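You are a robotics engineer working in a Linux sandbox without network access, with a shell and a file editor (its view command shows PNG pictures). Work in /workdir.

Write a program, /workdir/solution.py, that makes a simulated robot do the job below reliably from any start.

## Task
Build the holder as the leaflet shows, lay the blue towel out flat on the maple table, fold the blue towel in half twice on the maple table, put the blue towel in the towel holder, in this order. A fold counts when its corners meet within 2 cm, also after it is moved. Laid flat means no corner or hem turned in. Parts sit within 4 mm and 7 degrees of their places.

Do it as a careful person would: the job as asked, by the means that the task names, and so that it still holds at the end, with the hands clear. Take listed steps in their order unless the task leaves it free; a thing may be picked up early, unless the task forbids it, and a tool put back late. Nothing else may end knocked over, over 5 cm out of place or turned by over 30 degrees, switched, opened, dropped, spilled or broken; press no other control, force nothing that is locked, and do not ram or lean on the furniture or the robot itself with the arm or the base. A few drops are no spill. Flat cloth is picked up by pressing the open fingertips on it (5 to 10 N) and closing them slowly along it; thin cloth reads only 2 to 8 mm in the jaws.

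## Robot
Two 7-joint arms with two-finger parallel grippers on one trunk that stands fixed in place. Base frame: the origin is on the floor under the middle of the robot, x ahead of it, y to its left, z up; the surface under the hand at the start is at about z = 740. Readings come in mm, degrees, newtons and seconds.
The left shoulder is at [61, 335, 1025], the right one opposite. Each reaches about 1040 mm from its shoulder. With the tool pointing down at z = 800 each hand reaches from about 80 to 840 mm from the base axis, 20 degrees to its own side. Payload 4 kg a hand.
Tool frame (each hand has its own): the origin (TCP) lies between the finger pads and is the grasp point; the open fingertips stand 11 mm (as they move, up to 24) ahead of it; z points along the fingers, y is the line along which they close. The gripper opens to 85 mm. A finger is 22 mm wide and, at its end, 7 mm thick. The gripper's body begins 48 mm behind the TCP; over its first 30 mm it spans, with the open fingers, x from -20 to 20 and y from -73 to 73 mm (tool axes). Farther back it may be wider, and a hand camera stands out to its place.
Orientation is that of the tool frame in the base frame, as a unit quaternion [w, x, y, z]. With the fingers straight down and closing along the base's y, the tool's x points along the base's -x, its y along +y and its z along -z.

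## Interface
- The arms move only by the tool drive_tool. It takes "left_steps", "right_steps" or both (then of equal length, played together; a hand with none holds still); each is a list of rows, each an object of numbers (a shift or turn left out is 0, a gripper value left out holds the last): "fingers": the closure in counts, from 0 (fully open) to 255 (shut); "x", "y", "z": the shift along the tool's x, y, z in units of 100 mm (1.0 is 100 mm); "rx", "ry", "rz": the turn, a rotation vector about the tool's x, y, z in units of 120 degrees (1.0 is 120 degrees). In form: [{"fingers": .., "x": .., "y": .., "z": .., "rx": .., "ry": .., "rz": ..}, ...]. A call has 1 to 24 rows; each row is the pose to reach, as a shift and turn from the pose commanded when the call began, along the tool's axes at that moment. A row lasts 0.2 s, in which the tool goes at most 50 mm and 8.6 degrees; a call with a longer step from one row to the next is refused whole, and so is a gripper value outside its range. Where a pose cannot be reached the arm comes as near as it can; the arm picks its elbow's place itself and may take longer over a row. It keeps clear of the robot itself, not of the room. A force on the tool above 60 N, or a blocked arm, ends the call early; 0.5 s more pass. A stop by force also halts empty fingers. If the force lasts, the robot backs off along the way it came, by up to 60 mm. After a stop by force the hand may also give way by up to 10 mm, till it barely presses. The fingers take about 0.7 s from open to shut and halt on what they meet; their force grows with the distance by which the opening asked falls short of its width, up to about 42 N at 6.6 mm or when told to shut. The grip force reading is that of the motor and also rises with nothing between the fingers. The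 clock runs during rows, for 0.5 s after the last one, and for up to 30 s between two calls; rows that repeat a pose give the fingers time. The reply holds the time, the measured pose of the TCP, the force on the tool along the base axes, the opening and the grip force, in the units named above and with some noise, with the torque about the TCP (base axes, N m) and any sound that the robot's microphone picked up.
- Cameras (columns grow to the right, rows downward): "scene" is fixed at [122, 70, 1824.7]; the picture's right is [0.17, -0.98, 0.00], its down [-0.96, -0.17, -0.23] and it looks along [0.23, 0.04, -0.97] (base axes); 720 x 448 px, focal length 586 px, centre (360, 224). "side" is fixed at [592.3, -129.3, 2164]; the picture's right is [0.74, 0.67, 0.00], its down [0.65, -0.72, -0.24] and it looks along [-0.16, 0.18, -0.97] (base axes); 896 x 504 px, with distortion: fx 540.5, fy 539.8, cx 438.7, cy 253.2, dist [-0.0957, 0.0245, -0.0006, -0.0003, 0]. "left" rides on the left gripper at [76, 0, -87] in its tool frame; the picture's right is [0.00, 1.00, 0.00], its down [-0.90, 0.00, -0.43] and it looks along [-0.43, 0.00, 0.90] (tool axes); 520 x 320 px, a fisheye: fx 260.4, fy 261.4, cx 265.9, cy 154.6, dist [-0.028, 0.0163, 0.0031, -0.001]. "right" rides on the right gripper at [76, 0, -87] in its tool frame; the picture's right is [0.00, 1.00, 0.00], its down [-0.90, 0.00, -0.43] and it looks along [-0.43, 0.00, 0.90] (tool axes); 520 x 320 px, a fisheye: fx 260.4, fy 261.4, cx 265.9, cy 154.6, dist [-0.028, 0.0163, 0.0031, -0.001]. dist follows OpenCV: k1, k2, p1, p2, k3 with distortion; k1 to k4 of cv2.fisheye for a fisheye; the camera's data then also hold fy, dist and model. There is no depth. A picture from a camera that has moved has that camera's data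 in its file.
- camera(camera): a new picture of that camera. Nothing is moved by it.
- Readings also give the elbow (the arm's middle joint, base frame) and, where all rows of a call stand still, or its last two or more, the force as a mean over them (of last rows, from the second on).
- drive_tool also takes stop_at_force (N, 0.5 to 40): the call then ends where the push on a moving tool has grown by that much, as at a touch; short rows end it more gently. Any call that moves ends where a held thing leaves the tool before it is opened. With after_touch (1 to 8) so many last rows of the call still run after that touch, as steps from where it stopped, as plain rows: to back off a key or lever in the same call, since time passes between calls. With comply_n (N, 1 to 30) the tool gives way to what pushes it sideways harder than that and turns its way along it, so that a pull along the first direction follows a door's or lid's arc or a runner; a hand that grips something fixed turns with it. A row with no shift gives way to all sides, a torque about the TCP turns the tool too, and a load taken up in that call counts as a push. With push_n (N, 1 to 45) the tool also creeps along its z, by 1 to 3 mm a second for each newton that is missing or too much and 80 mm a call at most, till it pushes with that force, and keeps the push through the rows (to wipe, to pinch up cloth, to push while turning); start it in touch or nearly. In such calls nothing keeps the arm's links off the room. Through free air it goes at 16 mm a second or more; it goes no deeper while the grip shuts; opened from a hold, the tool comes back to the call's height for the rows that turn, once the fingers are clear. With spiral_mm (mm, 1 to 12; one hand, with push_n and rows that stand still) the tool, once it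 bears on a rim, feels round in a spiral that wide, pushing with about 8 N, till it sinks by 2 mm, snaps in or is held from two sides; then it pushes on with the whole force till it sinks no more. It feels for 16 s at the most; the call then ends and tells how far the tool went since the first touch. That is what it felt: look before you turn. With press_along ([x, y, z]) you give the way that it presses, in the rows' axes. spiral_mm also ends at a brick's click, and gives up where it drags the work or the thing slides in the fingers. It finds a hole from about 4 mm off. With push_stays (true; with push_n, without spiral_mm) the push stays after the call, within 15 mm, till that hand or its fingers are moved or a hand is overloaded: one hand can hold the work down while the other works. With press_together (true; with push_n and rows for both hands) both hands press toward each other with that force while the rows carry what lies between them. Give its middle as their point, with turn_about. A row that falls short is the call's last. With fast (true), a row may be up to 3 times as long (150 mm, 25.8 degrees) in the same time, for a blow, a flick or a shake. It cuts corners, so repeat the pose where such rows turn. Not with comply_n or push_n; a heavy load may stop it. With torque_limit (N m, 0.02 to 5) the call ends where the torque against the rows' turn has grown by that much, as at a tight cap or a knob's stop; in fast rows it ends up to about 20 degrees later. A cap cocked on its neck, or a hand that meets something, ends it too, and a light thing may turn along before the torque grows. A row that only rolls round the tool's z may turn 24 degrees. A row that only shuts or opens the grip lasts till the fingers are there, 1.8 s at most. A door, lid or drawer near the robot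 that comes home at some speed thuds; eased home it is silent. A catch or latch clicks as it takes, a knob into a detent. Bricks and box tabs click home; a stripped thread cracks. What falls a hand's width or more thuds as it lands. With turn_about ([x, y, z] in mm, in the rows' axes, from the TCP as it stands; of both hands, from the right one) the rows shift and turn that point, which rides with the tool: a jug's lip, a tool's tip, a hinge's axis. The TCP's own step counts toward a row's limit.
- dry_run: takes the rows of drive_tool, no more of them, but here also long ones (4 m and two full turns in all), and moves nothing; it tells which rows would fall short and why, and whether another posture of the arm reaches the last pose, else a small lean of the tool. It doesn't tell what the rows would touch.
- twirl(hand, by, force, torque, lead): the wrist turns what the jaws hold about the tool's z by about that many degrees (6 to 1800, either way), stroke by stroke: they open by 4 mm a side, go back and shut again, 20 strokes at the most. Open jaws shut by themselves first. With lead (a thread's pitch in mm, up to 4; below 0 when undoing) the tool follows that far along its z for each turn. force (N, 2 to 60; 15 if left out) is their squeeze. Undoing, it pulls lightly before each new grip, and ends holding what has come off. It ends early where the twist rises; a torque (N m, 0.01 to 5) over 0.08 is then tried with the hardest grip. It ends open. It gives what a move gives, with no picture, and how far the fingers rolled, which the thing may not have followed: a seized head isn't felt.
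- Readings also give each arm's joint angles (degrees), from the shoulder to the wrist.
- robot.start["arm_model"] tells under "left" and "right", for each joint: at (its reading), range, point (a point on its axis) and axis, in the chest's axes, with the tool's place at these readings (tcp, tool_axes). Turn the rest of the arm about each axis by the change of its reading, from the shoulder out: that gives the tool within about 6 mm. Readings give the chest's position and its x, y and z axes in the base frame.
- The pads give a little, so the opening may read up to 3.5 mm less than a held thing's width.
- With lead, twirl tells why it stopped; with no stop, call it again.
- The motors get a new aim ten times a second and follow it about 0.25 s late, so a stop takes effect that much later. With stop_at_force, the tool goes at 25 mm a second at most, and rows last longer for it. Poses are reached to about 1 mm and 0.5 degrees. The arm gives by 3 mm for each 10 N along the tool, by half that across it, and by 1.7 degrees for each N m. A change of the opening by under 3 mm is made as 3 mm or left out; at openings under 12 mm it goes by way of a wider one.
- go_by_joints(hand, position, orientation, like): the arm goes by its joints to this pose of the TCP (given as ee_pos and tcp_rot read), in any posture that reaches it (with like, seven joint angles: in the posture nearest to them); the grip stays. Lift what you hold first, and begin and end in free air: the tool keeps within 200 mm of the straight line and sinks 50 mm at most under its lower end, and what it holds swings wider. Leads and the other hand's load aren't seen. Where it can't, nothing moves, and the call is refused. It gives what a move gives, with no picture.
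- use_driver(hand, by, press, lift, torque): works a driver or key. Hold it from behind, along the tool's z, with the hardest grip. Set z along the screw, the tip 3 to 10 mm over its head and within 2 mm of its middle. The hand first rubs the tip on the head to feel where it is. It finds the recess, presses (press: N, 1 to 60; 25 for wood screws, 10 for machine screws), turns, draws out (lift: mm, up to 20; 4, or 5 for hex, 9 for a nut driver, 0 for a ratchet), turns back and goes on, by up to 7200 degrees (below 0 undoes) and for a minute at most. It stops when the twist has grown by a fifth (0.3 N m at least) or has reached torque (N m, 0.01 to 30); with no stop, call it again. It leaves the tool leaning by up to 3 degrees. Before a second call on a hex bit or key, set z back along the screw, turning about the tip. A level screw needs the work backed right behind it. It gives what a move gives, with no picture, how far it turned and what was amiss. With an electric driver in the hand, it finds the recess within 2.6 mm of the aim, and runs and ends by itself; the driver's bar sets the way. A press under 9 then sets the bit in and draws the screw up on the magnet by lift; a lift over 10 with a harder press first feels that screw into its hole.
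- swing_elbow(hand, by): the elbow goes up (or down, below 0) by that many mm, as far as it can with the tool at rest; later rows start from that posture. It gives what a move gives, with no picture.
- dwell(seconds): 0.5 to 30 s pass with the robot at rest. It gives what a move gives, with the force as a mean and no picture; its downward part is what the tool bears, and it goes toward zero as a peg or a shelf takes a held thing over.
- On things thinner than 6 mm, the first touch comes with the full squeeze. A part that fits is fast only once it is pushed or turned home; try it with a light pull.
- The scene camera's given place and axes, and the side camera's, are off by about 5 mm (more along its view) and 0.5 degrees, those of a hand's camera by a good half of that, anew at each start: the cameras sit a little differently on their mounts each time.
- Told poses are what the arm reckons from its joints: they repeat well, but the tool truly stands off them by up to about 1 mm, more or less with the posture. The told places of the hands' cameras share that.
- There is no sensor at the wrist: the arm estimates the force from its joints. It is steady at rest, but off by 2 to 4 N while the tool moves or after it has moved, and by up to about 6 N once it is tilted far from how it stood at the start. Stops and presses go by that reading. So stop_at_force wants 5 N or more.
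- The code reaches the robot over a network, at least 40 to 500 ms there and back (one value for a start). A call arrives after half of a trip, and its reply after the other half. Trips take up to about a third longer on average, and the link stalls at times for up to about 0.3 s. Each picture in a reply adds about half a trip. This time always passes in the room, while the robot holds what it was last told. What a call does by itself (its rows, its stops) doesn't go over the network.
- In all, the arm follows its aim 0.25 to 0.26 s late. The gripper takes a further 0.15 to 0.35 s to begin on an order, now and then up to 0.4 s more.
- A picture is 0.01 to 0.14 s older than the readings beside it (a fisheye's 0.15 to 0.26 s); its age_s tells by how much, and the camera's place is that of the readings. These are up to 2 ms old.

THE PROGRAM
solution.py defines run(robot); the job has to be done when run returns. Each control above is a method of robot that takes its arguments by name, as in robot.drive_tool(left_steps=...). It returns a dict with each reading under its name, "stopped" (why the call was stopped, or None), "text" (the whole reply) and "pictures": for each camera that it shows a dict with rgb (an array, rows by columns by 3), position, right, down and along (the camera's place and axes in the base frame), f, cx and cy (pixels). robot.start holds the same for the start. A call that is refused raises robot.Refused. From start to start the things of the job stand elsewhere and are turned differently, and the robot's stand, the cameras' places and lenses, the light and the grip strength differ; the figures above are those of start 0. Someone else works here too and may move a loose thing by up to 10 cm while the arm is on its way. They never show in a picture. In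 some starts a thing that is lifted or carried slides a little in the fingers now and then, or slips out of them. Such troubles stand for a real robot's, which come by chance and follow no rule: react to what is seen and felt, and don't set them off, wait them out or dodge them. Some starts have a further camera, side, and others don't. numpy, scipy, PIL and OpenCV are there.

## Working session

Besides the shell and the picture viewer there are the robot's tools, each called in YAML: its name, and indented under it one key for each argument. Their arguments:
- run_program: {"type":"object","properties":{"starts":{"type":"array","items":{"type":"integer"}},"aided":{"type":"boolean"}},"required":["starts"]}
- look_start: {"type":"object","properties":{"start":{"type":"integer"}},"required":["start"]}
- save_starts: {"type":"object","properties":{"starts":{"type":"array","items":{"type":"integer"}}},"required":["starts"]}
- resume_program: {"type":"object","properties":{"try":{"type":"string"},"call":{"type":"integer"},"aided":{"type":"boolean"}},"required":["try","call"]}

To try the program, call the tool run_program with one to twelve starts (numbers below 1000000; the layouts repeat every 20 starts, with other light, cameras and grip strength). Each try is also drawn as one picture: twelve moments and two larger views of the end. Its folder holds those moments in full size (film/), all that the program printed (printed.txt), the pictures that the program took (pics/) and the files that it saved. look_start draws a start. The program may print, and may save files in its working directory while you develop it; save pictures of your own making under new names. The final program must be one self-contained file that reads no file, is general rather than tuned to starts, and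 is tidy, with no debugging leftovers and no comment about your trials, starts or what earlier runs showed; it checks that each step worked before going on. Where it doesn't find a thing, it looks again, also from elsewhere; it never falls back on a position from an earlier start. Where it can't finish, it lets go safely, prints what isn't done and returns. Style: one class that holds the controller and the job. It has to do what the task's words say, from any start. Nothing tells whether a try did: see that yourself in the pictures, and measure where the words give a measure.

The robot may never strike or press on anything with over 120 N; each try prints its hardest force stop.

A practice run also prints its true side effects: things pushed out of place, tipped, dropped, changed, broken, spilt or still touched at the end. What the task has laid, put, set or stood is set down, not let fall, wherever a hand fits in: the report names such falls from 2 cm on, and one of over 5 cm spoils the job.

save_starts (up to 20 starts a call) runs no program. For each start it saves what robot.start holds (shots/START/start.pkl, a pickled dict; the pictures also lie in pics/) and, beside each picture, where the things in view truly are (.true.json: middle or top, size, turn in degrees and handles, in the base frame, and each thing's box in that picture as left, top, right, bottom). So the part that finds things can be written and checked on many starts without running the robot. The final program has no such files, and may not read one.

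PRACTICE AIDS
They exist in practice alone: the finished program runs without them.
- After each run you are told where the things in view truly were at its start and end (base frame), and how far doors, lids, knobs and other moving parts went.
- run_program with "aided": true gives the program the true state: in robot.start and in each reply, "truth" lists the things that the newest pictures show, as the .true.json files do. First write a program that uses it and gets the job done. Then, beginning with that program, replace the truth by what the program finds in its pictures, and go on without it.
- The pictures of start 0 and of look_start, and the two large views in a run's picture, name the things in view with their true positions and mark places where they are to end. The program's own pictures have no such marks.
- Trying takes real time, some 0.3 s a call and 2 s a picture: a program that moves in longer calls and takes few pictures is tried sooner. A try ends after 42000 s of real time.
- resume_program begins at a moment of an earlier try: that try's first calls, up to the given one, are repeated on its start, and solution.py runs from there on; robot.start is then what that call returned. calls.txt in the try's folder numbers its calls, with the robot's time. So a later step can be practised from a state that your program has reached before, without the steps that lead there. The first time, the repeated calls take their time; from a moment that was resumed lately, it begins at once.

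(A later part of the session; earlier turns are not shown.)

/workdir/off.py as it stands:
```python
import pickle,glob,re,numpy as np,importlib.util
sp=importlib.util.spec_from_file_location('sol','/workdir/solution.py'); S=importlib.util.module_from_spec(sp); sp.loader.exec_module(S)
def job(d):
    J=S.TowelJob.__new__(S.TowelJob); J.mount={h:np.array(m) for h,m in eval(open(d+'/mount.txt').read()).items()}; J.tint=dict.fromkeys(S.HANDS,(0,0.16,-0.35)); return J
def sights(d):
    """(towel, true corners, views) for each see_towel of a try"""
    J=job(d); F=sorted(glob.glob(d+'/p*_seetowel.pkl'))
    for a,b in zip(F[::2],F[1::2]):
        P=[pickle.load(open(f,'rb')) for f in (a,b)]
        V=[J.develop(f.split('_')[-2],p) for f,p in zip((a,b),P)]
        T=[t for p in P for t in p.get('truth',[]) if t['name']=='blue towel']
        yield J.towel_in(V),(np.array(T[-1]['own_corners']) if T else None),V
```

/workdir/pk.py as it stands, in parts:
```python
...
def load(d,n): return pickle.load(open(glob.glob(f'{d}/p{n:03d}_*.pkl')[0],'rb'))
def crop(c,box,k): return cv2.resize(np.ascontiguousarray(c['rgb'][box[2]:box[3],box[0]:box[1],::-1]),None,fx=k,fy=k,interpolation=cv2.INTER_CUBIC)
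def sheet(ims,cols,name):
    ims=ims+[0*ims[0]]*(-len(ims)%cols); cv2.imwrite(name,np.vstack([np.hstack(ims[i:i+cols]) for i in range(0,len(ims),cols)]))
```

```bash
cd /workdir; for n in 372 375 377; do echo == $n; grep -A400 BUILT runs/087_start$n/say.txt | grep -v "^BEGIN\|^swung" | cut -c1-190 | sed 's/ #[0-9]* t[0-9]*([0-9]*)//; s/  */ /g' | head -46; done; cat pk.py
```

```text
== 372
BUILT 
SEE p29 stray 43 sides [160. 248. 104. 231.] mid [384. 160.] | open 0.27 top 811 L 96 171 S 103 196 D 272 68 [[458,46,1],[402,133,1],[352,297,1],[470,141,1]] 
270.0 [358. 306.] 0.40 a-57 i-147 [466. 140.] 0.92 a114 i-156 
gap 154 stopped l: [ 321. 117.9 1146.4] F[4.0, 0.4, -0.6] w2.5 r: [ 479. 118.5 1145.7] F[-3.4, -1.4, -1.3] w2.8
SEE p31 stray 21 sides [253. 376. 267. 386.] mid [392. 124.] | open 0.9 top 773 L 351 388 S 271 228 D 422 468 [[525,-39,1],[255,-63,1],[307,322,1],[535,312,1]] 
270.0 [256. -64.] 0.99 a0 i90 [522. -40.] 1.00 a-156 i114 
SLIPPED stopped l: [290.2 -51.7 764.4] F[0.0, 0.0, -1.1] w0.0 r: [487.2 -42.1 778.7] F[-1.3, 0.5, -0.7] w2.8
SEE p33 stray 19 sides [275. 360. 298. 393.] mid [408. 124.] | open 0.92 top 764 L 382 392 S 234 264 D 456 464 [[517,-70,6],[283,-78,1],[272,314,5],[536,311,1]] 
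390.0 [268. 310.] 0.88 a-90 i-0 [284. -78.] 1.00 a96 i6 
gap 298 l: [ 399.3 266.6 1022.8] F[2.0, -1.9, -1.5] w2.5 r: [ 399.9 -30.2 1022.5] F[-1.9, 0.0, -1.3] w2.5
SEE p35 stray 24 sides [293. 387. 288. 394.] mid [415. 115.] | open 0.97 top 750 L 396 391 S 268 264 D 477 473 [[535,-82,2],[267,-76,1],[270,315,4],[534,314,1]] 
390.0 [528. 314.] 0.65 a-90 i180 [550. -92.] 0.68 a66 i156 
SLIPPED l: [517.9 288.9 735.1] F[0.2, -3.0, 5.6] w64.8 r: [550.8 -64.3 733.7] F[0.0, 3.0, 3.9] w64.8
SEE p37 stray 22 sides [284. 382. 301. 392.] mid [418. 114.] | open 0.96 top 753 L 391 391 S 262 275 D 482 468 [[534,-92,1],[272,-77,1],[275,314,3],[550,299,1]] 
270.0 [274. -78.] 0.99 a0 i90 [556. -78.] 0.40 a180 i90 
SLIPPED l: [299.6 -67.6 735.3] F[1.9, -1.0, 5.9] w64.8 r: [549.1 -65.1 735.1] F[-2.5, 1.9, 3.7] w64.5
SEE p39 stray 20 sides [284. 386. 302. 392.] mid [419. 112.] | open 0.97 top 751 L 389 390 S 258 277 D 478 467 [[536,-90,1],[278,-81,1],[273,309,3],[550,299,1]] 
270.0 [278. -80.] 0.96 a0 i90 [552. -98.] 0.70 a162 i72 
gap 178 l: [ 310.1 117.9 1145.4] F[2.4, -0.7, -1.6] w2.8 r: [ 487.3 117. 1145.1] F[-1.9, 0.1, -0.7] w2.8
SEE p41 stray 21 sides [289. 343. 305. 410.] mid [411. 117.] | open 0.96 top 762 L 310 393 S 268 250 D 449 418 [[516,-65,14],[248,-67,1],[291,324,4],[528,244,1]] 
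390.0 [292. 324.] 0.95 a-96 i-6 [250. -68.] 0.97 a90 i0 
gap 298 l: [ 401.2 266.2 1022.2] F[0.7, -2.4, -0.1] w2.8 r: [ 399.9 -30.6 1023.3] F[-0.8, 0.3, -0.7] w2.8
SEE p43 stray 25 sides [277. 374. 301. 403.] mid [411. 126.] | open 0.99 top 756 L 345 390 S 270 256 D 471 430 [[538,-66,9],[268,-70,1],[268,320,5],[521,278,1]] 
270.0 [268. -70.] 0.99 a0 i90 [544. -64.] 0.70 a-174 i96 
gap 178 l: [ 311.5 117.7 1146.5] F[4.6, -1.7, -0.1] w2.8 r: [ 487.7 118.5 1145.4] F[-4.0, 0.7, -1.5] w2.8
SEE p45 stray 20 sides [285. 368. 302. 400.] mid [418. 122.] | open 0.95 top 756 L 341 397 S 265 261 D 478 425 [[547,-73,2],[282,-76,1],[276,321,5],[532,268,7]] 
390.0 [276. 322.] 0.85 a-90 i-0 [284. -76.] 0.99 a96 i6 
gap 298 l: [ 400.5 267.4 1022.7] F[1.2, -1.3, 0.1] w2.8 r: [ 399.6 -30.8 1022.3] F[-0.7, -0.9, -0.5] w2.8
SEE p47 stray 23 sides [279. 378. 305. 402.] mid [415. 119.] | open 0.99 top 752 L 359 395 S 267 258 D 482 435 [[537,-84,4],[270,-75,1],[274,320,4],[528,275,1]] 
270.0 [272. -76.] 0.99 a6 i96 [558. -48.] 0.40 a-174 i96 
gap 178 l: [ 311.2 116.9 1147. ] F[1.2, 0.8, 0.9] w2.5 r: [ 488.5 118.2 1145.3] F[-1.6, -0.3, -2.6] w2.0
SEE p49 stray 27 sides [286. 333. 302. 385.] mid [412. 106.] | open 0.89 top 771 L 306 353 S 246 242 D 417 401 [[497,-88,7],[252,-70,1],[300,280,1],[533,216,9]] 
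390.0 [296. 296.] 0.94 a-102 i-12 [250. -64.] 0.95 a78 i-12 
gap 284 stopped l: [ 399.4 261.7 1022.8] F[1.0, -4.3, -0.3] w3.2 r: [ 399.1 -26.4 1022.2] F[-2.2, 3.0, -0.4] w2.8
SEE p51 stray 27 sides [285. 380. 285. 392.] mid [407. 121.] | open 0.95 top 758 L 364 359 S 267 242 D 442 442 [[536,-66,9],[269,-73,1],[269,286,1],[511,297,1]] 
270.0 [270. -74.] 0.99 a6 i96 [556. -56.] 0.40 a-176 i94 
gap 178 l: [ 311.3 118.2 1145.5] F[0.7, 0.4, -0.8] w2.8 r: [ 488.3 117.6 1145.4] F[-0.3, -0.7, -1.4] w1.5
SEE p53 stray 16 sides [260. 367. 279. 398.] mid [383. 119.] | open 0.95 top 762 L 359 388 S 233 258 D 453 440 [[473,-87,3],[241,-65,1],[276,321,1],[529,268,1]] 
390.0 [272. 316.] 0.96 a-90 i-0 [264. -70.] 0.48 a90 i0 
gap 298 l: [ 399.8 267. 1022.4] F[0.3, -3.3, -0.1] w2.5 r: [ 399.5 -30.5 1021.4] F[-1.1, 0.6, -0.8] w2.8
SEE p55 stray 12 sides [267. 374. 262. 382.] mid [376. 102.] | open 0.93 top 760 L 360 388 S 259 238 D 468 428 [[482,-98,5],[225,-65,1],[271,320,1],[502,261,1]] 
270.0 [224. -66.] 0.94 a0 i90 [482. -98.] 1.00 a174 i84 
SLIPPED l: [340. 559.6 960.6] F[1.3, -1.6, -0.9] w84.8 r: [459.4 -82.4 735. ] F[-1.8, -0.3, 5.5] w64.8
SEE p57 stray 13 sides [267. 374. 262. 383.] mid [376. 103.] | open 0.93 top 760 L 356 388 S 262 238 D 467 428 [[485,-95,1],[225,-65,1],[271,320,1],[502,261,1]] 
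askew 12 
SEE p59 stray 17 sides [290. 209. 302. 193.] mid [427. 113.] | open 0.5 top 749 L 4 4 S 276 275 D 278 273 [[552,205,1],[276,205,1],[274,208,2],[549,208,1]] 
== 375
BUILT 
SEE p29 stray 34 sides [161. 224. 116. 225.] mid [385. 110.] | open 0.27 top 811 L 96 171 S 103 196 D 272 68 [[458,-4,1],[402,83,1],[352,247,1],[470,91,1]] 
270.0 [364. 248.] 0.40 a-56 i-146 [468. 92.] 1.00 a114 i-156 
gap 137 stopped l: [ 329.3 94.9 1146.3] F[3.6, 0.4, -0.8] w2.8 r: [ 470.8 93.7 1147.1] F[-0.6, 1.2, 0.1] w2.8
SEE p31 stray 22 sides [234. 388. 231. 389.] mid [387. 91.] | open 0.81 top 768 L 371 375 S 157 209 D 361 461 [[405,-71,2],[250,-93,1],[308,277,8],[517,283,1]] 
390.0 [516. 282.] 1.00 a-90 i180 [ 450. -106.] 0.40 a80 i170 
gap 298 l: [ 400. 243.4 1022.5] F[0.5, 2.5, -2.0] w2.8 r: [ 400. -54.2 1022.3] F[0.8, 0.5, 0.4] w4.5
SEE p33 stray 16 sides [209. 384. 289. 393.] mid [410. 106.] | open 0.89 top 765 L 386 373 S 146 276 D 411 447 [[489,-76,3],[345,-99,1],[259,264,7],[531,308,1]] 
270.0 [260. 266.] 0.97 a6 i-84 [530. 306.] 1.00 a-174 i-84 
gap 178 l: [ 311.8 94.2 1145.7] F[2.9, 0.5, 0.1] w2.8 r: [ 489.2 94.2 1145.4] F[-0.6, 0.8, 0.7] w2.8
SEE p35 stray 13 sides [215. 388. 278. 372.] mid [388. 111.] | open 0.86 top 766 L 383 359 S 163 270 D 387 462 [[416,-76,1],[253,-73,1],[276,285,3],[546,284,1]] 
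390.0 [544. 284.] 1.00 a-96 i174 [462. -92.] 0.68 a78 i168 
gap 298 l: [ 399.6 241.4 1021.9] F[1.0, -2.9, -1.0] w2.8 r: [ 399.8 -53.2 1022.9] F[0.0, 4.1, 1.7] w4.5
SEE p37 stray 9 sides [216. 385. 282. 395.] mid [415. 82.] | open 0.89 top 757 L 372 391 S 169 271 D 403 469 [[488,-86,1],[326,-135,1],[269,252,1],[538,283,1]] 
270.0 [270. 250.] 1.00 a6 i-84 [536. 282.] 1.00 a-174 i-84 
gap 178 l: [ 311.8 93.6 1145.5] F[2.4, 0.9, -1.9] w2.8 r: [ 488.7 94.8 1144.8] F[1.1, 1.1, 0.6] w2.8
SEE p39 stray 17 sides [221. 377. 263. 351.] mid [391. 106.] | open 0.81 top 769 L 373 338 S 200 269 D 399 448 [[457,-78,11],[258,-68,1],[263,270,1],[531,287,1]] 
390.0 [532. 284.] 1.00 a-90 i180 [472. -86.] 0.68 a84 i174 
gap 298 l: [ 399.8 242.6 1022.5] F[-0.2, -1.3, 0.1] w2.8 r: [ 398.7 -52.9 1022.5] F[0.8, 3.7, 1.7] w6.7
SEE p41 stray 13 sides [209. 368. 281. 398.] mid [412. 86.] | open 0.86 top 773 L 358 394 S 178 273 D 409 459 [[508,-79,1],[340,-137,1],[265,250,1],[537,278,1]] 
270.0 [266. 248.] 1.00 a6 i-84 [536. 278.] 1.00 a-174 i-84 
gap 178 l: [ 311.2 94.5 1145.8] F[2.8, 0.2, -0.8] w2.8 r: [ 487.8 94.8 1144.5] F[0.7, 1.9, -0.1] w2.8
SEE p43 stray 15 sides [277. 387. 266. 333.] mid [388. 100.] | open 0.9 top 759 L 380 322 S 265 267 D 429 450 [[477,-98,15],[218,-43,1],[266,275,3],[533,278,2]] 
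390.0 [534. 276.] 0.90 a-90 i180 [480. -98.] 0.66 a78 i168 
gap 270 stopped l: [ 400. 231.5 1023.1] F[-0.2, -0.4, -1.3] w2.5 r: [ 400.8 -42.9 1023.8] F[1.8, 3.9, 1.5] w2.8
SEE p45 stray 6 sides [272. 385. 275. 396.] mid [401. 103.] | open 0.98 top 753 L 384 394 S 267 266 D 475 468 [[536,-91,10],[269,-92,1],[269,302,2],[535,293,1]] 
askew 9 
SEE p47 stray 3 sides [277. 193. 278. 199.] mid [409. 72.] | open 0.51 top 751 L 4 5 S 275 273 D 273 275 [[545,169,1],[270,163,7],[272,167,8],[545,169,5]] 
centre [412.1 -25.8] [409.9 169.8] outline [411.9 -25.8] [406.6 169.8] 
SEE p51 stray 13 sides [156. 204. 139. 206.] mid [374. 74.] | open 0.29 top 761 L 15 8 S 25 34 D 33 28 [[310,156,3],[315,180,8],[319,187,9],[325,155,1]] 
390.0 [316. 186.] 1.00 a-96 i-6 [290. -2.] 0.99 a78 i-12 
SLIPPED l: [326.9 152.7 786.5] F[-0.5, -0.1, -0.4] w2.5 r: [308.7 29.1 741.7] F[1.9, 0.8, 1.1] w52.1
SEE p53 stray 28 sides [147. 201. 150. 202.] mid [375. 77.] | open 0.28 top 778 L 15 19 S 25 9 D 14 25 [[310,160,3],[319,181,12],[322,162,9],[325,159,1]] 
390.0 [324. 180.] 0.40 a-102 i-12 [288. 14.] 0.96 a78 i-12 
SLIPPED l: [341.5 558.8 962.8] F[-0.3, 1.6, -0.4] w85.1 r: [307.1 46.2 739.4] F[1.5, 0.3, 5.1] w52.9
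SEE p55 stray 28 sides [146. 203. 150. 203.] mid [379. 85.] | open 0.29 top 779 L 17 20 S 25 10 D 15 26 [[318,172,3],[329,193,12],[331,173,10],[335,170,1]] 
== 377
BUILT 
SEE p32 stray 38 sides [162. 240. 107. 220.] mid [385. 260.] | open 0.27 top 811 L 96 171 S 103 196 D 272 68 [[458,146,1],[402,233,1],[352,397,1],[470,241,1]] 
270.0 [364. 398.] 0.40 a-56 i-146 [468. 242.] 1.00 a114 i-156 
gap 138 stopped l: [ 328.5 236.7 1145.1] F[1.8, -0.5, 1.9] w3.3 r: [ 470.3 235.1 1145.6] F[-0.7, -0.1, -0.2] w3.0
SEE p34 stray 23 sides [228. 386. 244. 384.] mid [394. 234.] | open 0.82 top 780 L 372 364 S 160 188 D 344 461 [[417,71,2],[259,49,1],[335,405,1],[522,428,1]] 
390.0 [520. 426.] 0.98 a-84 i-174 [462. 40.] 0.40 a81 i171 
gap 298 l: [ 400.3 384. 1023.1] F[0.2, -0.1, 1.1] w3.0 r: [ 399.8 86.6 1022.5] F[-0.1, 0.4, -1.2] w3.3
SEE p36 stray 12 sides [205. 371. 285. 388.] mid [407. 237.] | open 0.86 top 773 L 384 388 S 152 275 D 416 456 [[489,49,11],[341,16,1],[259,395,1],[532,430,1]] 
390.0 [260. 394.] 0.88 a-78 i12 [338. 20.] 0.74 a102 i12 
gap 298 l: [ 400.8 383.9 1022.9] F[-0.4, -1.2, 0.0] w3.0 r: [ 399.2 85.6 1023.4] F[0.8, 1.4, -1.0] w3.0
SEE p38 stray 15 sides [272. 367. 275. 402.] mid [402. 242.] | open 0.98 top 769 L 386 394 S 254 274 D 468 474 [[524,43,5],[270,42,1],[269,436,1],[543,429,1]] 
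390.0 [542. 428.] 1.00 a-96 i174 [530. 48.] 0.59 a72 i162 
gap 298 l: [ 400.8 384.8 1023.3] F[0.2, -1.8, -0.4] w3.0 r: [ 400.4 86.3 1022.8] F[-0.1, 0.7, -0.4] w2.2
SEE p40 stray 10 sides [263. 368. 282. 401.] mid [393. 244.] | open 0.97 top 768 L 379 395 S 243 278 D 461 472 [[514,52,1],[271,38,1],[255,433,1],[533,431,1]] 
390.0 [258. 432.] 0.93 a-90 i-0 [270. 40.] 1.00 a96 i6 
gap 298 l: [ 400.6 383.5 1021.6] F[0.3, -0.4, 1.6] w3.0 r: [ 400.1 86.1 1023.6] F[0.2, 0.9, -1.1] w3.0
SEE p42 stray 16 sides [276. 381. 272. 395.] mid [405. 236.] | open 0.98 top 759 L 374 390 S 263 252 D 471 450 [[534,40,1],[271,41,1],[271,431,1],[522,414,1]] 
270.0 [272. 42.] 0.93 a0 i90 [536. 42.] 0.76 a162 i72 
gap 178 l: [ 312.6 234.7 1143.4] F[0.5, 0.6, 0.8] w3.0 r: [ 487.9 235.5 1144.4] F[-1.1, -0.8, -0.8] w3.3
SEE p44 stray 15 sides [273. 388. 279. 390.] mid [403. 238.] | open 1.0 top 748 L 372 393 S 269 262 D 479 451 [[534,36,1],[265,44,1],[272,437,1],[532,408,1]] 
askew 7 
SEE p46 stray 4 sides [277. 197. 279. 197.] mid [410. 195.] | open 0.51 top 749 L 23 5 S 271 260 D 276 255 [[547,291,2],[276,292,1],[271,292,3],[530,275,3]] 
centre [410.6 96.5] [410.6 293.9] outline [409.1 96.5] [410.5 293.9] 
SEE p50 stray 10 sides [151. 202. 135. 201.] mid [387. 193.] | open 0.28 top 758 L 31 5 S 18 38 D 15 38 [[326,282,1],[330,300,1],[327,297,4],[354,270,3]] 
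SEE p53 stray 23 sides [147. 202. 141. 202.] mid [374. 194.] | open 0.28 top 768 L 14 10 S 20 19 D 15 21 [[310,280,2],[314,300,3],[312,293,10],[324,281,2]] 
390.0 [314. 300.] 1.00 a-96 i-6 [330. 88.] 0.80 a96 i6 
SLIPPED l: [321.5 265.7 740.8] F[-0.3, 0.2, 4.1] w52.5 r: [ 339.7 -559.4 959.6] F[-0.2, 0.2, 0.3] w85.1
SEE p55 stray 12 sides [155. 205. 136. 204.] mid [374. 186.] | open 0.28 top 758 L 13 3 S 20 19 D 20 19 [[305,267,2],[309,287,1],[309,287,4],[318,270,2]] 
390.0 [308. 286.] 1.00 a-90 i-0 [300. 100.] 0.83 a84 i-6 
SLIPPED l: [318.3 257.2 786.6] F[-0.9, -1.0, 0.0] w2.2 r: [316.4 133.1 739.1] F[0.6, 0.3, 4.0] w52.9
SEE p57 stray 22 sides [141. 206. 151. 197.] mid [373. 193.] | open 0.28 top 777 L 13 26 S 18 9 D 16 19 [[304,274,2],[306,292,1],[319,270,7],[317,277,2]] 
import pickle,sys,glob,cv2,numpy as np
def load(d,n): return pickle.load(open(glob.glob(f'{d}/p{n:03d}_*.pkl')[0],'rb'))
def crop(c,box,k): return cv2.resize(np.ascontiguousarray(c['rgb'][box[2]:box[3],box[0]:box[1],::-1]),None,fx=k,fy=k,interpolation=cv2.INTER_CUBIC)
def sheet(ims,cols,name):
    ims=ims+[0*ims[0]]*(-len(ims)%cols); cv2.imwrite(name,np.vstack([np.hstack(ims[i:i+cols]) for i in range(0,len(ims),cols)]))
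```

View /workdir/runs/087_start374/film.png

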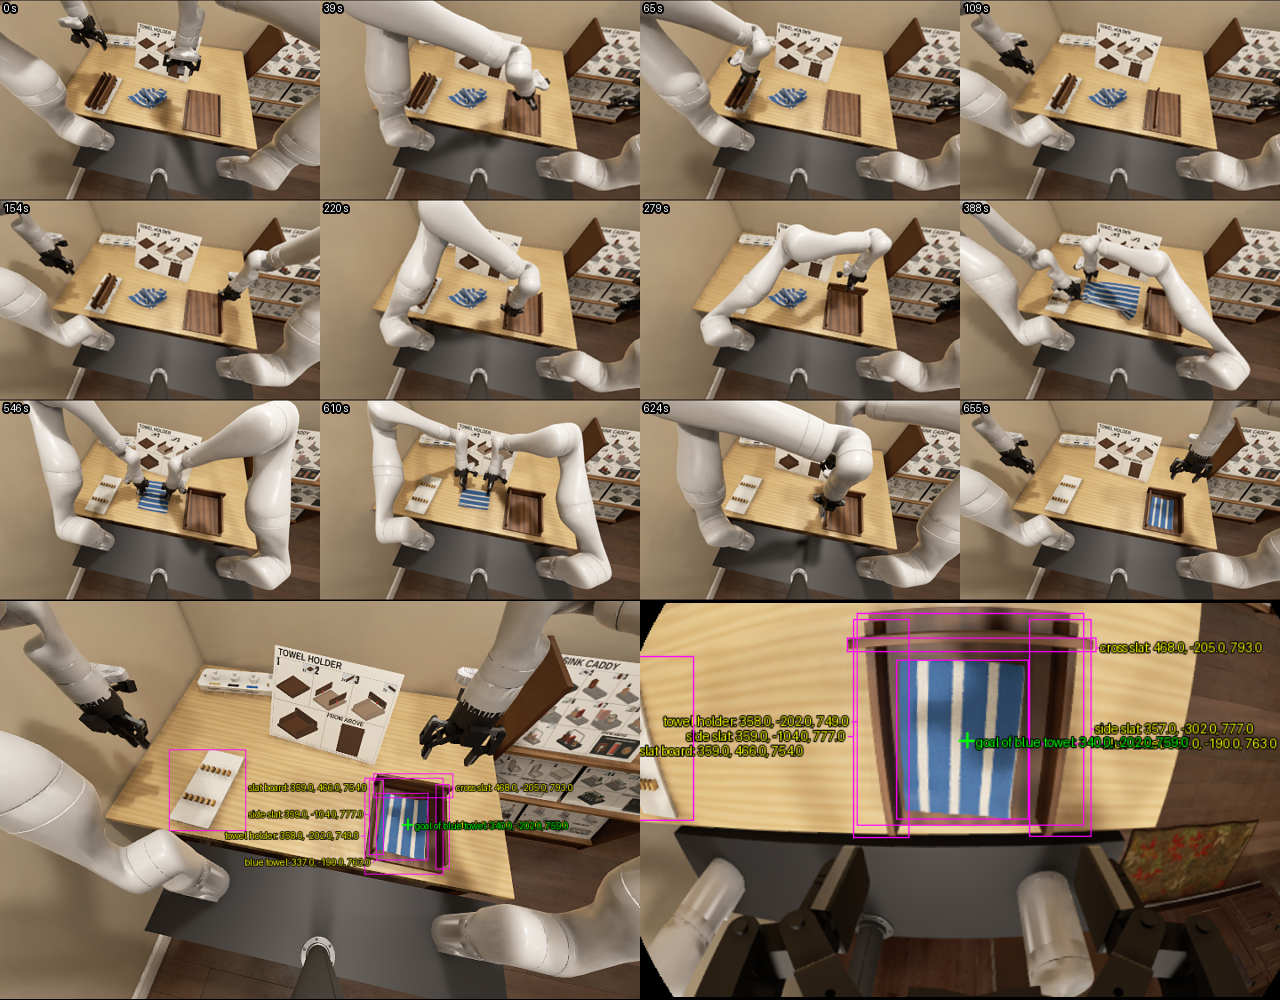

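```bash
cd /workdir; cat t39.py; python - <<'E'
from pk import *
ims=[]
for n,ps in ((372,(34,35)),(375,(36,37)),(375,(50,51)),(381,(38,39))):
    for p in ps: ims.append(crop(load(f'runs/087_start{n}',p),(0,520,0,320),1.25))
sheet(ims,2,'v/a.png')
E
grep SEE runs/087_start381/say.txt | cut -c1-80
```

```text
from off import *
from multiprocessing import Pool
def f(d):
    out=[]
    try: L=list(sights(d))
    except Exception as e: return ''
    X=type('X',(),dict(lifted=np.zeros(2),shoulder={'left':np.array([61,335,1025]),'right':np.array([61,-335,1025])}))()
    for i,(t,C,V) in enumerate(L):
        if t is None or S.measures(t,S.FLAT,11): continue
        folded=i>0 and t.share<0.62
        length,ends=S.TowelJob.clearest_hem(X,t,folded,np.random.default_rng(i)); X.lifted=ends['left'].into*(t.share>0.62)
        out.append(f"{d[5:8]}_{d[-3:]} {i} st{t.stray:.0f} a{t.share:.2f} {length:.0f} "+' '.join(f'{e.xy.astype(int).tolist()} {e.score:.2f}' for e in ends.values())+f" d{np.linalg.norm(ends['left'].xy-ends['right'].xy):.0f} T {(C-[0,0,740]).astype(int).tolist() if C is not None else ''}".replace(', ',','))
    return '\n'.join(out)
if __name__=='__main__':
    D=sorted(glob.glob('runs/078_start*')+glob.glob('runs/084_start*'))
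    for r in Pool(2).map(f,D): print(r)
SEE p29 stray 39 sides [162. 243. 107. 222.] mid [385. 159.] | open 0.27 top 811
SEE p31 stray 9 sides [221. 392. 266. 383.] mid [387. 171.] | open 0.88 top 763 
SEE p33 stray 6 sides [272. 394. 276. 391.] mid [393. 164.] | open 1.0 top 747 L
SEE p35 stray 5 sides [279. 196. 283. 193.] mid [412. 146.] | open 0.53 top 750 
SEE p39 stray 19 sides [149. 200. 145. 196.] mid [388. 149.] | open 0.28 top 768
SEE p41 stray 26 sides [259. 195. 302. 229.] mid [385. 141.] | open 0.55 top 770
SEE p43 stray 17 sides [281. 395. 259. 364.] mid [399. 150.] | open 0.94 top 772
SEE p45 stray 8 sides [274. 393. 274. 391.] mid [394. 161.] | open 1.0 top 748 L
SEE p47 stray 5 sides [279. 196. 276. 196.] mid [410. 145.] | open 0.53 top 747 
SEE p51 stray 10 sides [156. 199. 135. 202.] mid [390. 145.] | open 0.27 top 759
SEE p53 stray 20 sides [287. 197. 269. 195.] mid [403. 150.] | open 0.51 top 766
```

View /workdir/v/a.png

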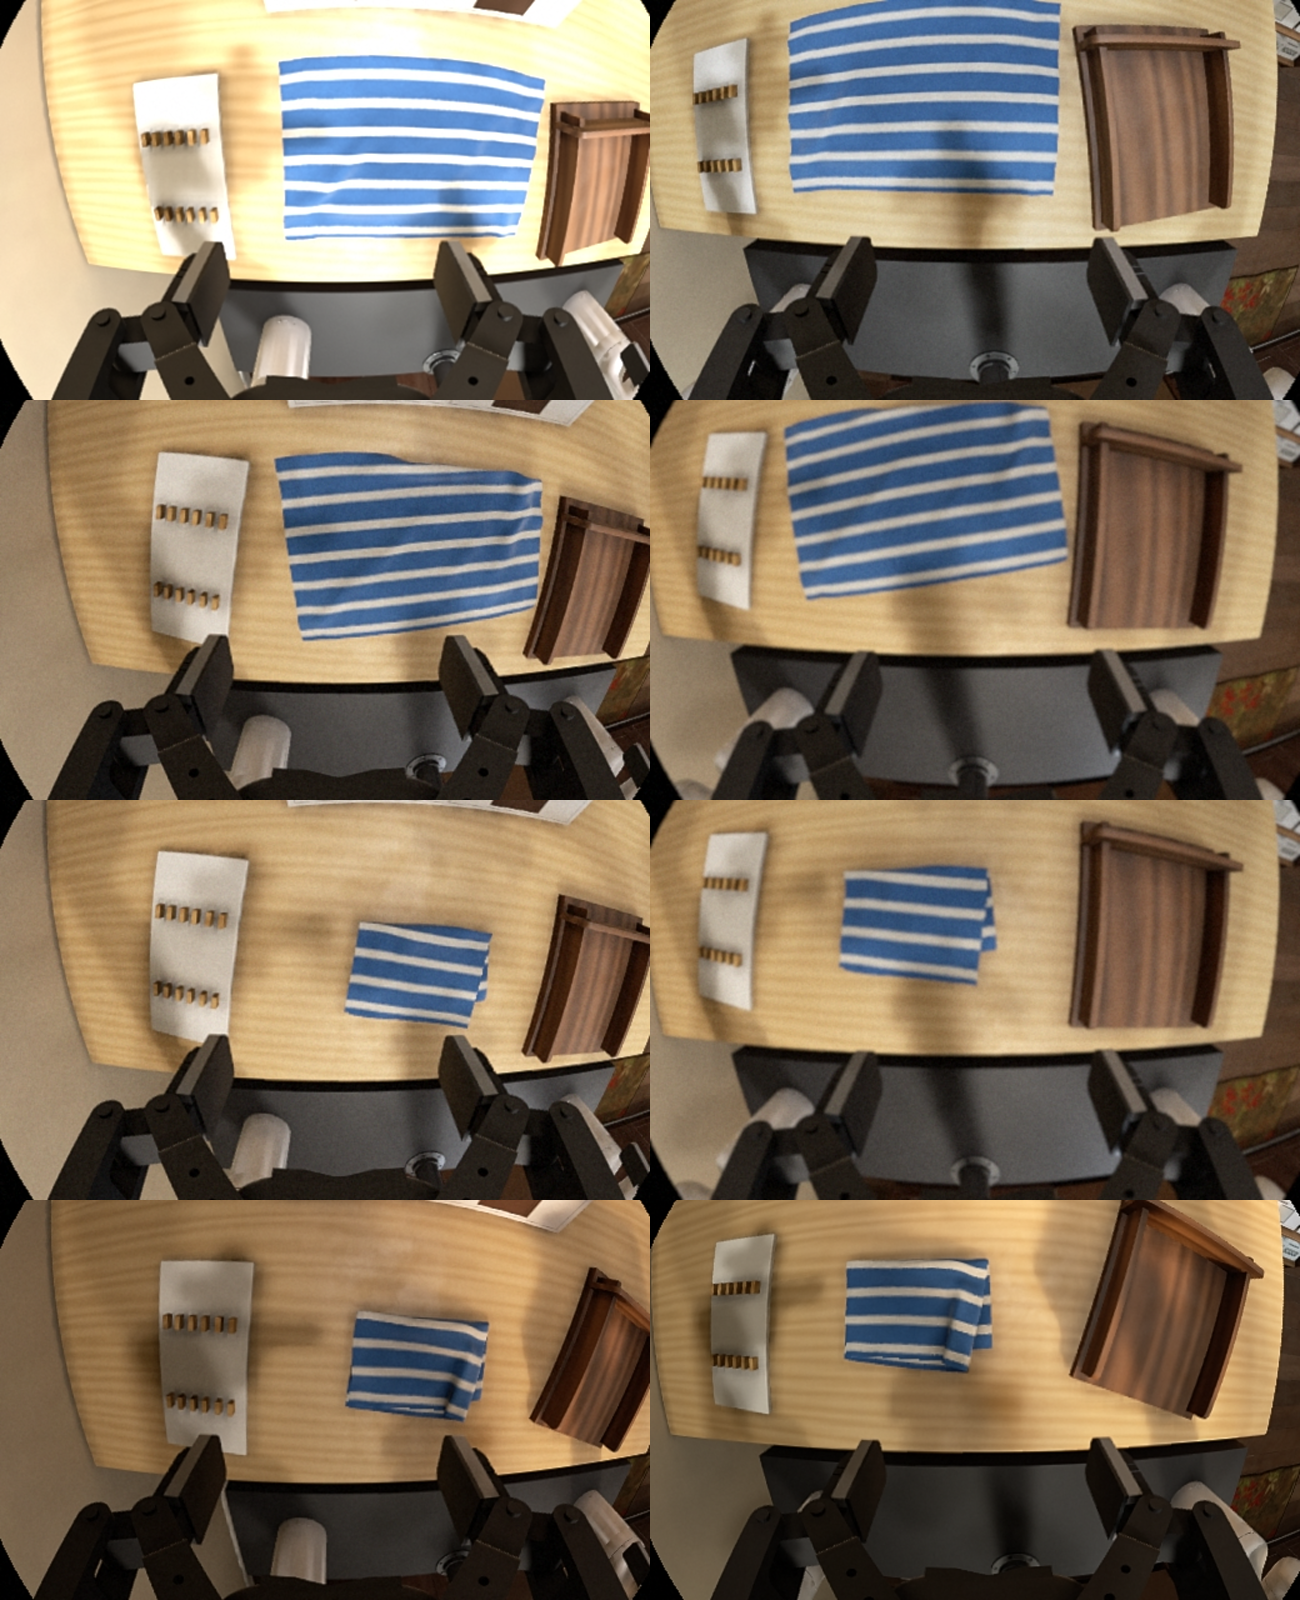

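```bash
cd /workdir; for n in 378 379; do echo == $n; tail -4 runs/087_start$n/say.txt | cut -c1-200; tail -150 runs/087_start$n/log.txt | grep -n "^#" | tail -16 | cut -c1-260; done; echo; cut -c1-140 runs/087_start383/say.txt | tail -32; grep -h "^top" runs/087_start*/say.txt | awk '{printf "%s%s ", substr($2,1,1),$3}'
```

```text
== 378
gap 178 #333 t797(2989)  l: [ 311.2  138.4 1145.8] F[0.3, -0.9, -0.8] w2.4 r: [ 489.8  138.1 1146.1] F[-1.4, 1.4, -1.4] w1.6
SEE p49 stray 45 sides [270. 179. 225. 191.] mid [395.  36.] | open 0.42 top 781 L 101 110 S 238 207 D 167 231 [[476,142,1],[259,44,3],[309,142,1],[490,43,15]] #347 t830(3189) 
BEGIN O #347 t830(3189) 
270.0 [260.  42.] 0.60 a24 i-66 [476. 140.] 0.86 a-168 i-78 #347 t830(3189) 
4:#358 play {} clock: 867.4
25:#359 play {} clock: 868.5
46:#360 play {} clock: 869.6
67:#361 play {} clock: 870.7
89:#362 play {'stop_at_force': 9} clock: 873.3
109:#363 play {} clock: 875.2
131:#364 play {} clock: 876.7
== 379
SLIPPED #342 t693(2710)  l: [403.6 243.3 783.4] F[0.0, -0.8, 0.9] w2.0 r: [429.9 120.1 740. ] F[-1.3, -1.5, 4.9] w51.9
SEE p49 stray 17 sides [154. 192. 168. 189.] mid [357. 197.] | open 0.3 top 768 L 33 44 S 39 29 D 9 71 [[281,271,1],[248,251,1],[282,279,6],[310,286,1]] #354 t708(2786) 
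BEGIN O #354 t708(2786) 
270.0 [248. 246.] 0.40 a30 i-60 [410. 292.] 0.40 a-164 i-74 #354 t708(2787) 
20:#366 play {} clock: 737.4
42:#367 play {} clock: 738.2
64:#368 play {} clock: 739.4
85:#369 play {'stop_at_force': 9} clock: 740.2
107:#370 play {} clock: 741.4
130:#371 play {} clock: 742.6

  see1 0.36 236.0 [ 382.4 -124.4  765. ] -13 up[ 1.8  8.  -5.7] #103 t186(375) 
  see3 0.77 236.0 [399.4 445.5 791.4] 4 up[ 0.5 -7.9  6.2] #110 t195(396) 
  see3 0.24 260.0 [403.4 436.  782.7] 3 up[0.  1.5 9.9] #110 t195(397) 
  see1 1.24 260.0 [402.2 449.6 794.8] -176 up[-0.7  9.8 -1.8] #112 t200(407) 
  see1 0.27 236.0 [ 382.  -125.   761.2] -10 up[ 1.7  9.1 -3.9] #112 t200(407) 
  see3 0.82 236.0 [399.9 429.5 784. ] 4 up[ 0.1 -0.9 10. ] #119 t209(428) 
  see3 0.91 260.0 [402.2 455.5 785.9] 4 up[ 0.5 -6.1  7.9] #119 t209(429) 
  see1 1.09 260.0 [377.4 456.5 745.3] -173 up[-1.3  9.9  0.1] #127 t226(466) 
  see1 0.36 236.0 [ 384.4 -115.5  770.4] 174 up[ 1.3  8.5 -5.1] #127 t226(466) 
  see3 0.86 260.0 [404.3 463.1 786. ] -173 up[-0.7  6.4 -7.7] #134 t236(488) 
  see3 0.63 236.0 [407.2 438.2 780.1] 7 up[-0.1  1.1 -9.9] #134 t236(489) 
  see1 1.30 260.0 [401.5 506.2 767.8] 6 up[-1.1  9.9  0.8] #142 t253(526) 
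  see1 1.22 236.0 [402.1 441.2 782. ] 7 up[-0.4  0.  10. ] #142 t253(526) 
  see3 1.14 260.0 [400.6 504.4 770.9] 6 up[-1.1  9.9 -0.3] #149 t262(547) 
  see3 1.09 236.0 [404.5 440.1 784.2] 7 up[ 0. -0. 10.] #149 t262(548) 
  see3 1.09 260.0 [400.3 503.9 771.5] 6 up[-1.1  9.9 -0.2] #156 t270(566) 
  see3 0.92 236.0 [404.8 440.4 784. ] -173 up[ 0.  -0.1 10. ] #156 t270(567) 
  see1 1.21 236.0 [410.8 543.7 791.5] -173 up[ 1.3 -5.9  7.9] #164 t285(603) 
  see1 0.99 260.0 [394.6 434.6 782.6] -174 up[0.8 1.5 9.9] #164 t285(603) 
  see3 1.04 260.0 [397.2 545.5 763.3] 7 up[-0.9  7.6 -6.5] #171 t294(625) 
  see3 0.65 236.0 [404.1 439.  783.5] -173 up[  0.    0.1 -10. ] #171 t294(626) 
  see1 1.17 260.0 [395.4 568.6 750.4] 6 up[-1.1  9.8 -1.8] #179 t311(666) 
  see1 1.15 236.0 [406.7 439.5 779.7] 6 up[ 0.4  0.4 10. ] #179 t311(666) 
  see3 1.11 260.0 [394.  567.1 751. ] 7 up[-1.1  9.7 -2. ] #186 t319(687) 
  see3 0.56 236.0 [406.2 439.3 782.8] -174 up[ -0.2   0.  -10. ] #186 t319(688) 
base [ 385.8 -223.4] -14.24 #201 t361(788)  r: [438.3 -39.2 864.8] F[-1.1, 3.3, -1.6] w10.0
rim 94.3 #203 t363(793)  r: [439.2 -41.7 865.3] F[-1.0, 2.0, -1.5] w10.0
swept -6.3 #206 t366(801)  r: [436.4 -51.9 871.6] F[-1.2, 2.5, -0.7] w10.0
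base [ 385.9 -223.2] -14.10 #209 t368(808)  r: [436.9 -53.8 883.5] F[-0.7, 2.3, -1.2] w10.0
rim 114.4 #211 t370(813)  r: [437.8 -57.2 885.4] F[-1.2, 2.5, -1.6] w10.0
swept 15.0 #214 t376(830)  r: [ 377.2 -120.   870.4] F[-0.4, 1.4, -1.2] w10.0
top left 9.2 #219 t384(846)  r: [ 346.5 -111.9  816.2] F[-0.6, 0.9, 11.5] w0.0
r-0.1 r-0.3 l0.1 l0.1 c0.2 c0.1 r-0.3 r-0.1 l0.3 l0.4 c0.5 c0.4 r-0.3 r-0.1 l-0.5 l-0.6 c-0.9 c-0.8 r-0.2 r-0.3 l-0.3 l-0.3 c-0.5 c-0.5 r0.1 r0.3 l-1.0 l-0.9 c-1.0 c-0.8 r-0.3 r-0.3 l-0.4 l-0.3 c-0.3 c-0.5 r-0.3 r-0.3 l0.2 l0.3 c0.4 c0.6 r-0.2 r-0.1 l-0.1 l-0.1 c-0.5 c-0.4 r-0.1 r0.0 l0.2 l0.2 c-0.1 c0.0 r-0.1 r-0.1 l-0.5 l-0.5 c-0.5 c-0.2 r-0.3 r-0.1 l0.0 l0.0 c-1.3 c-0.7 r-0.3 r0.0 l9.2 
```

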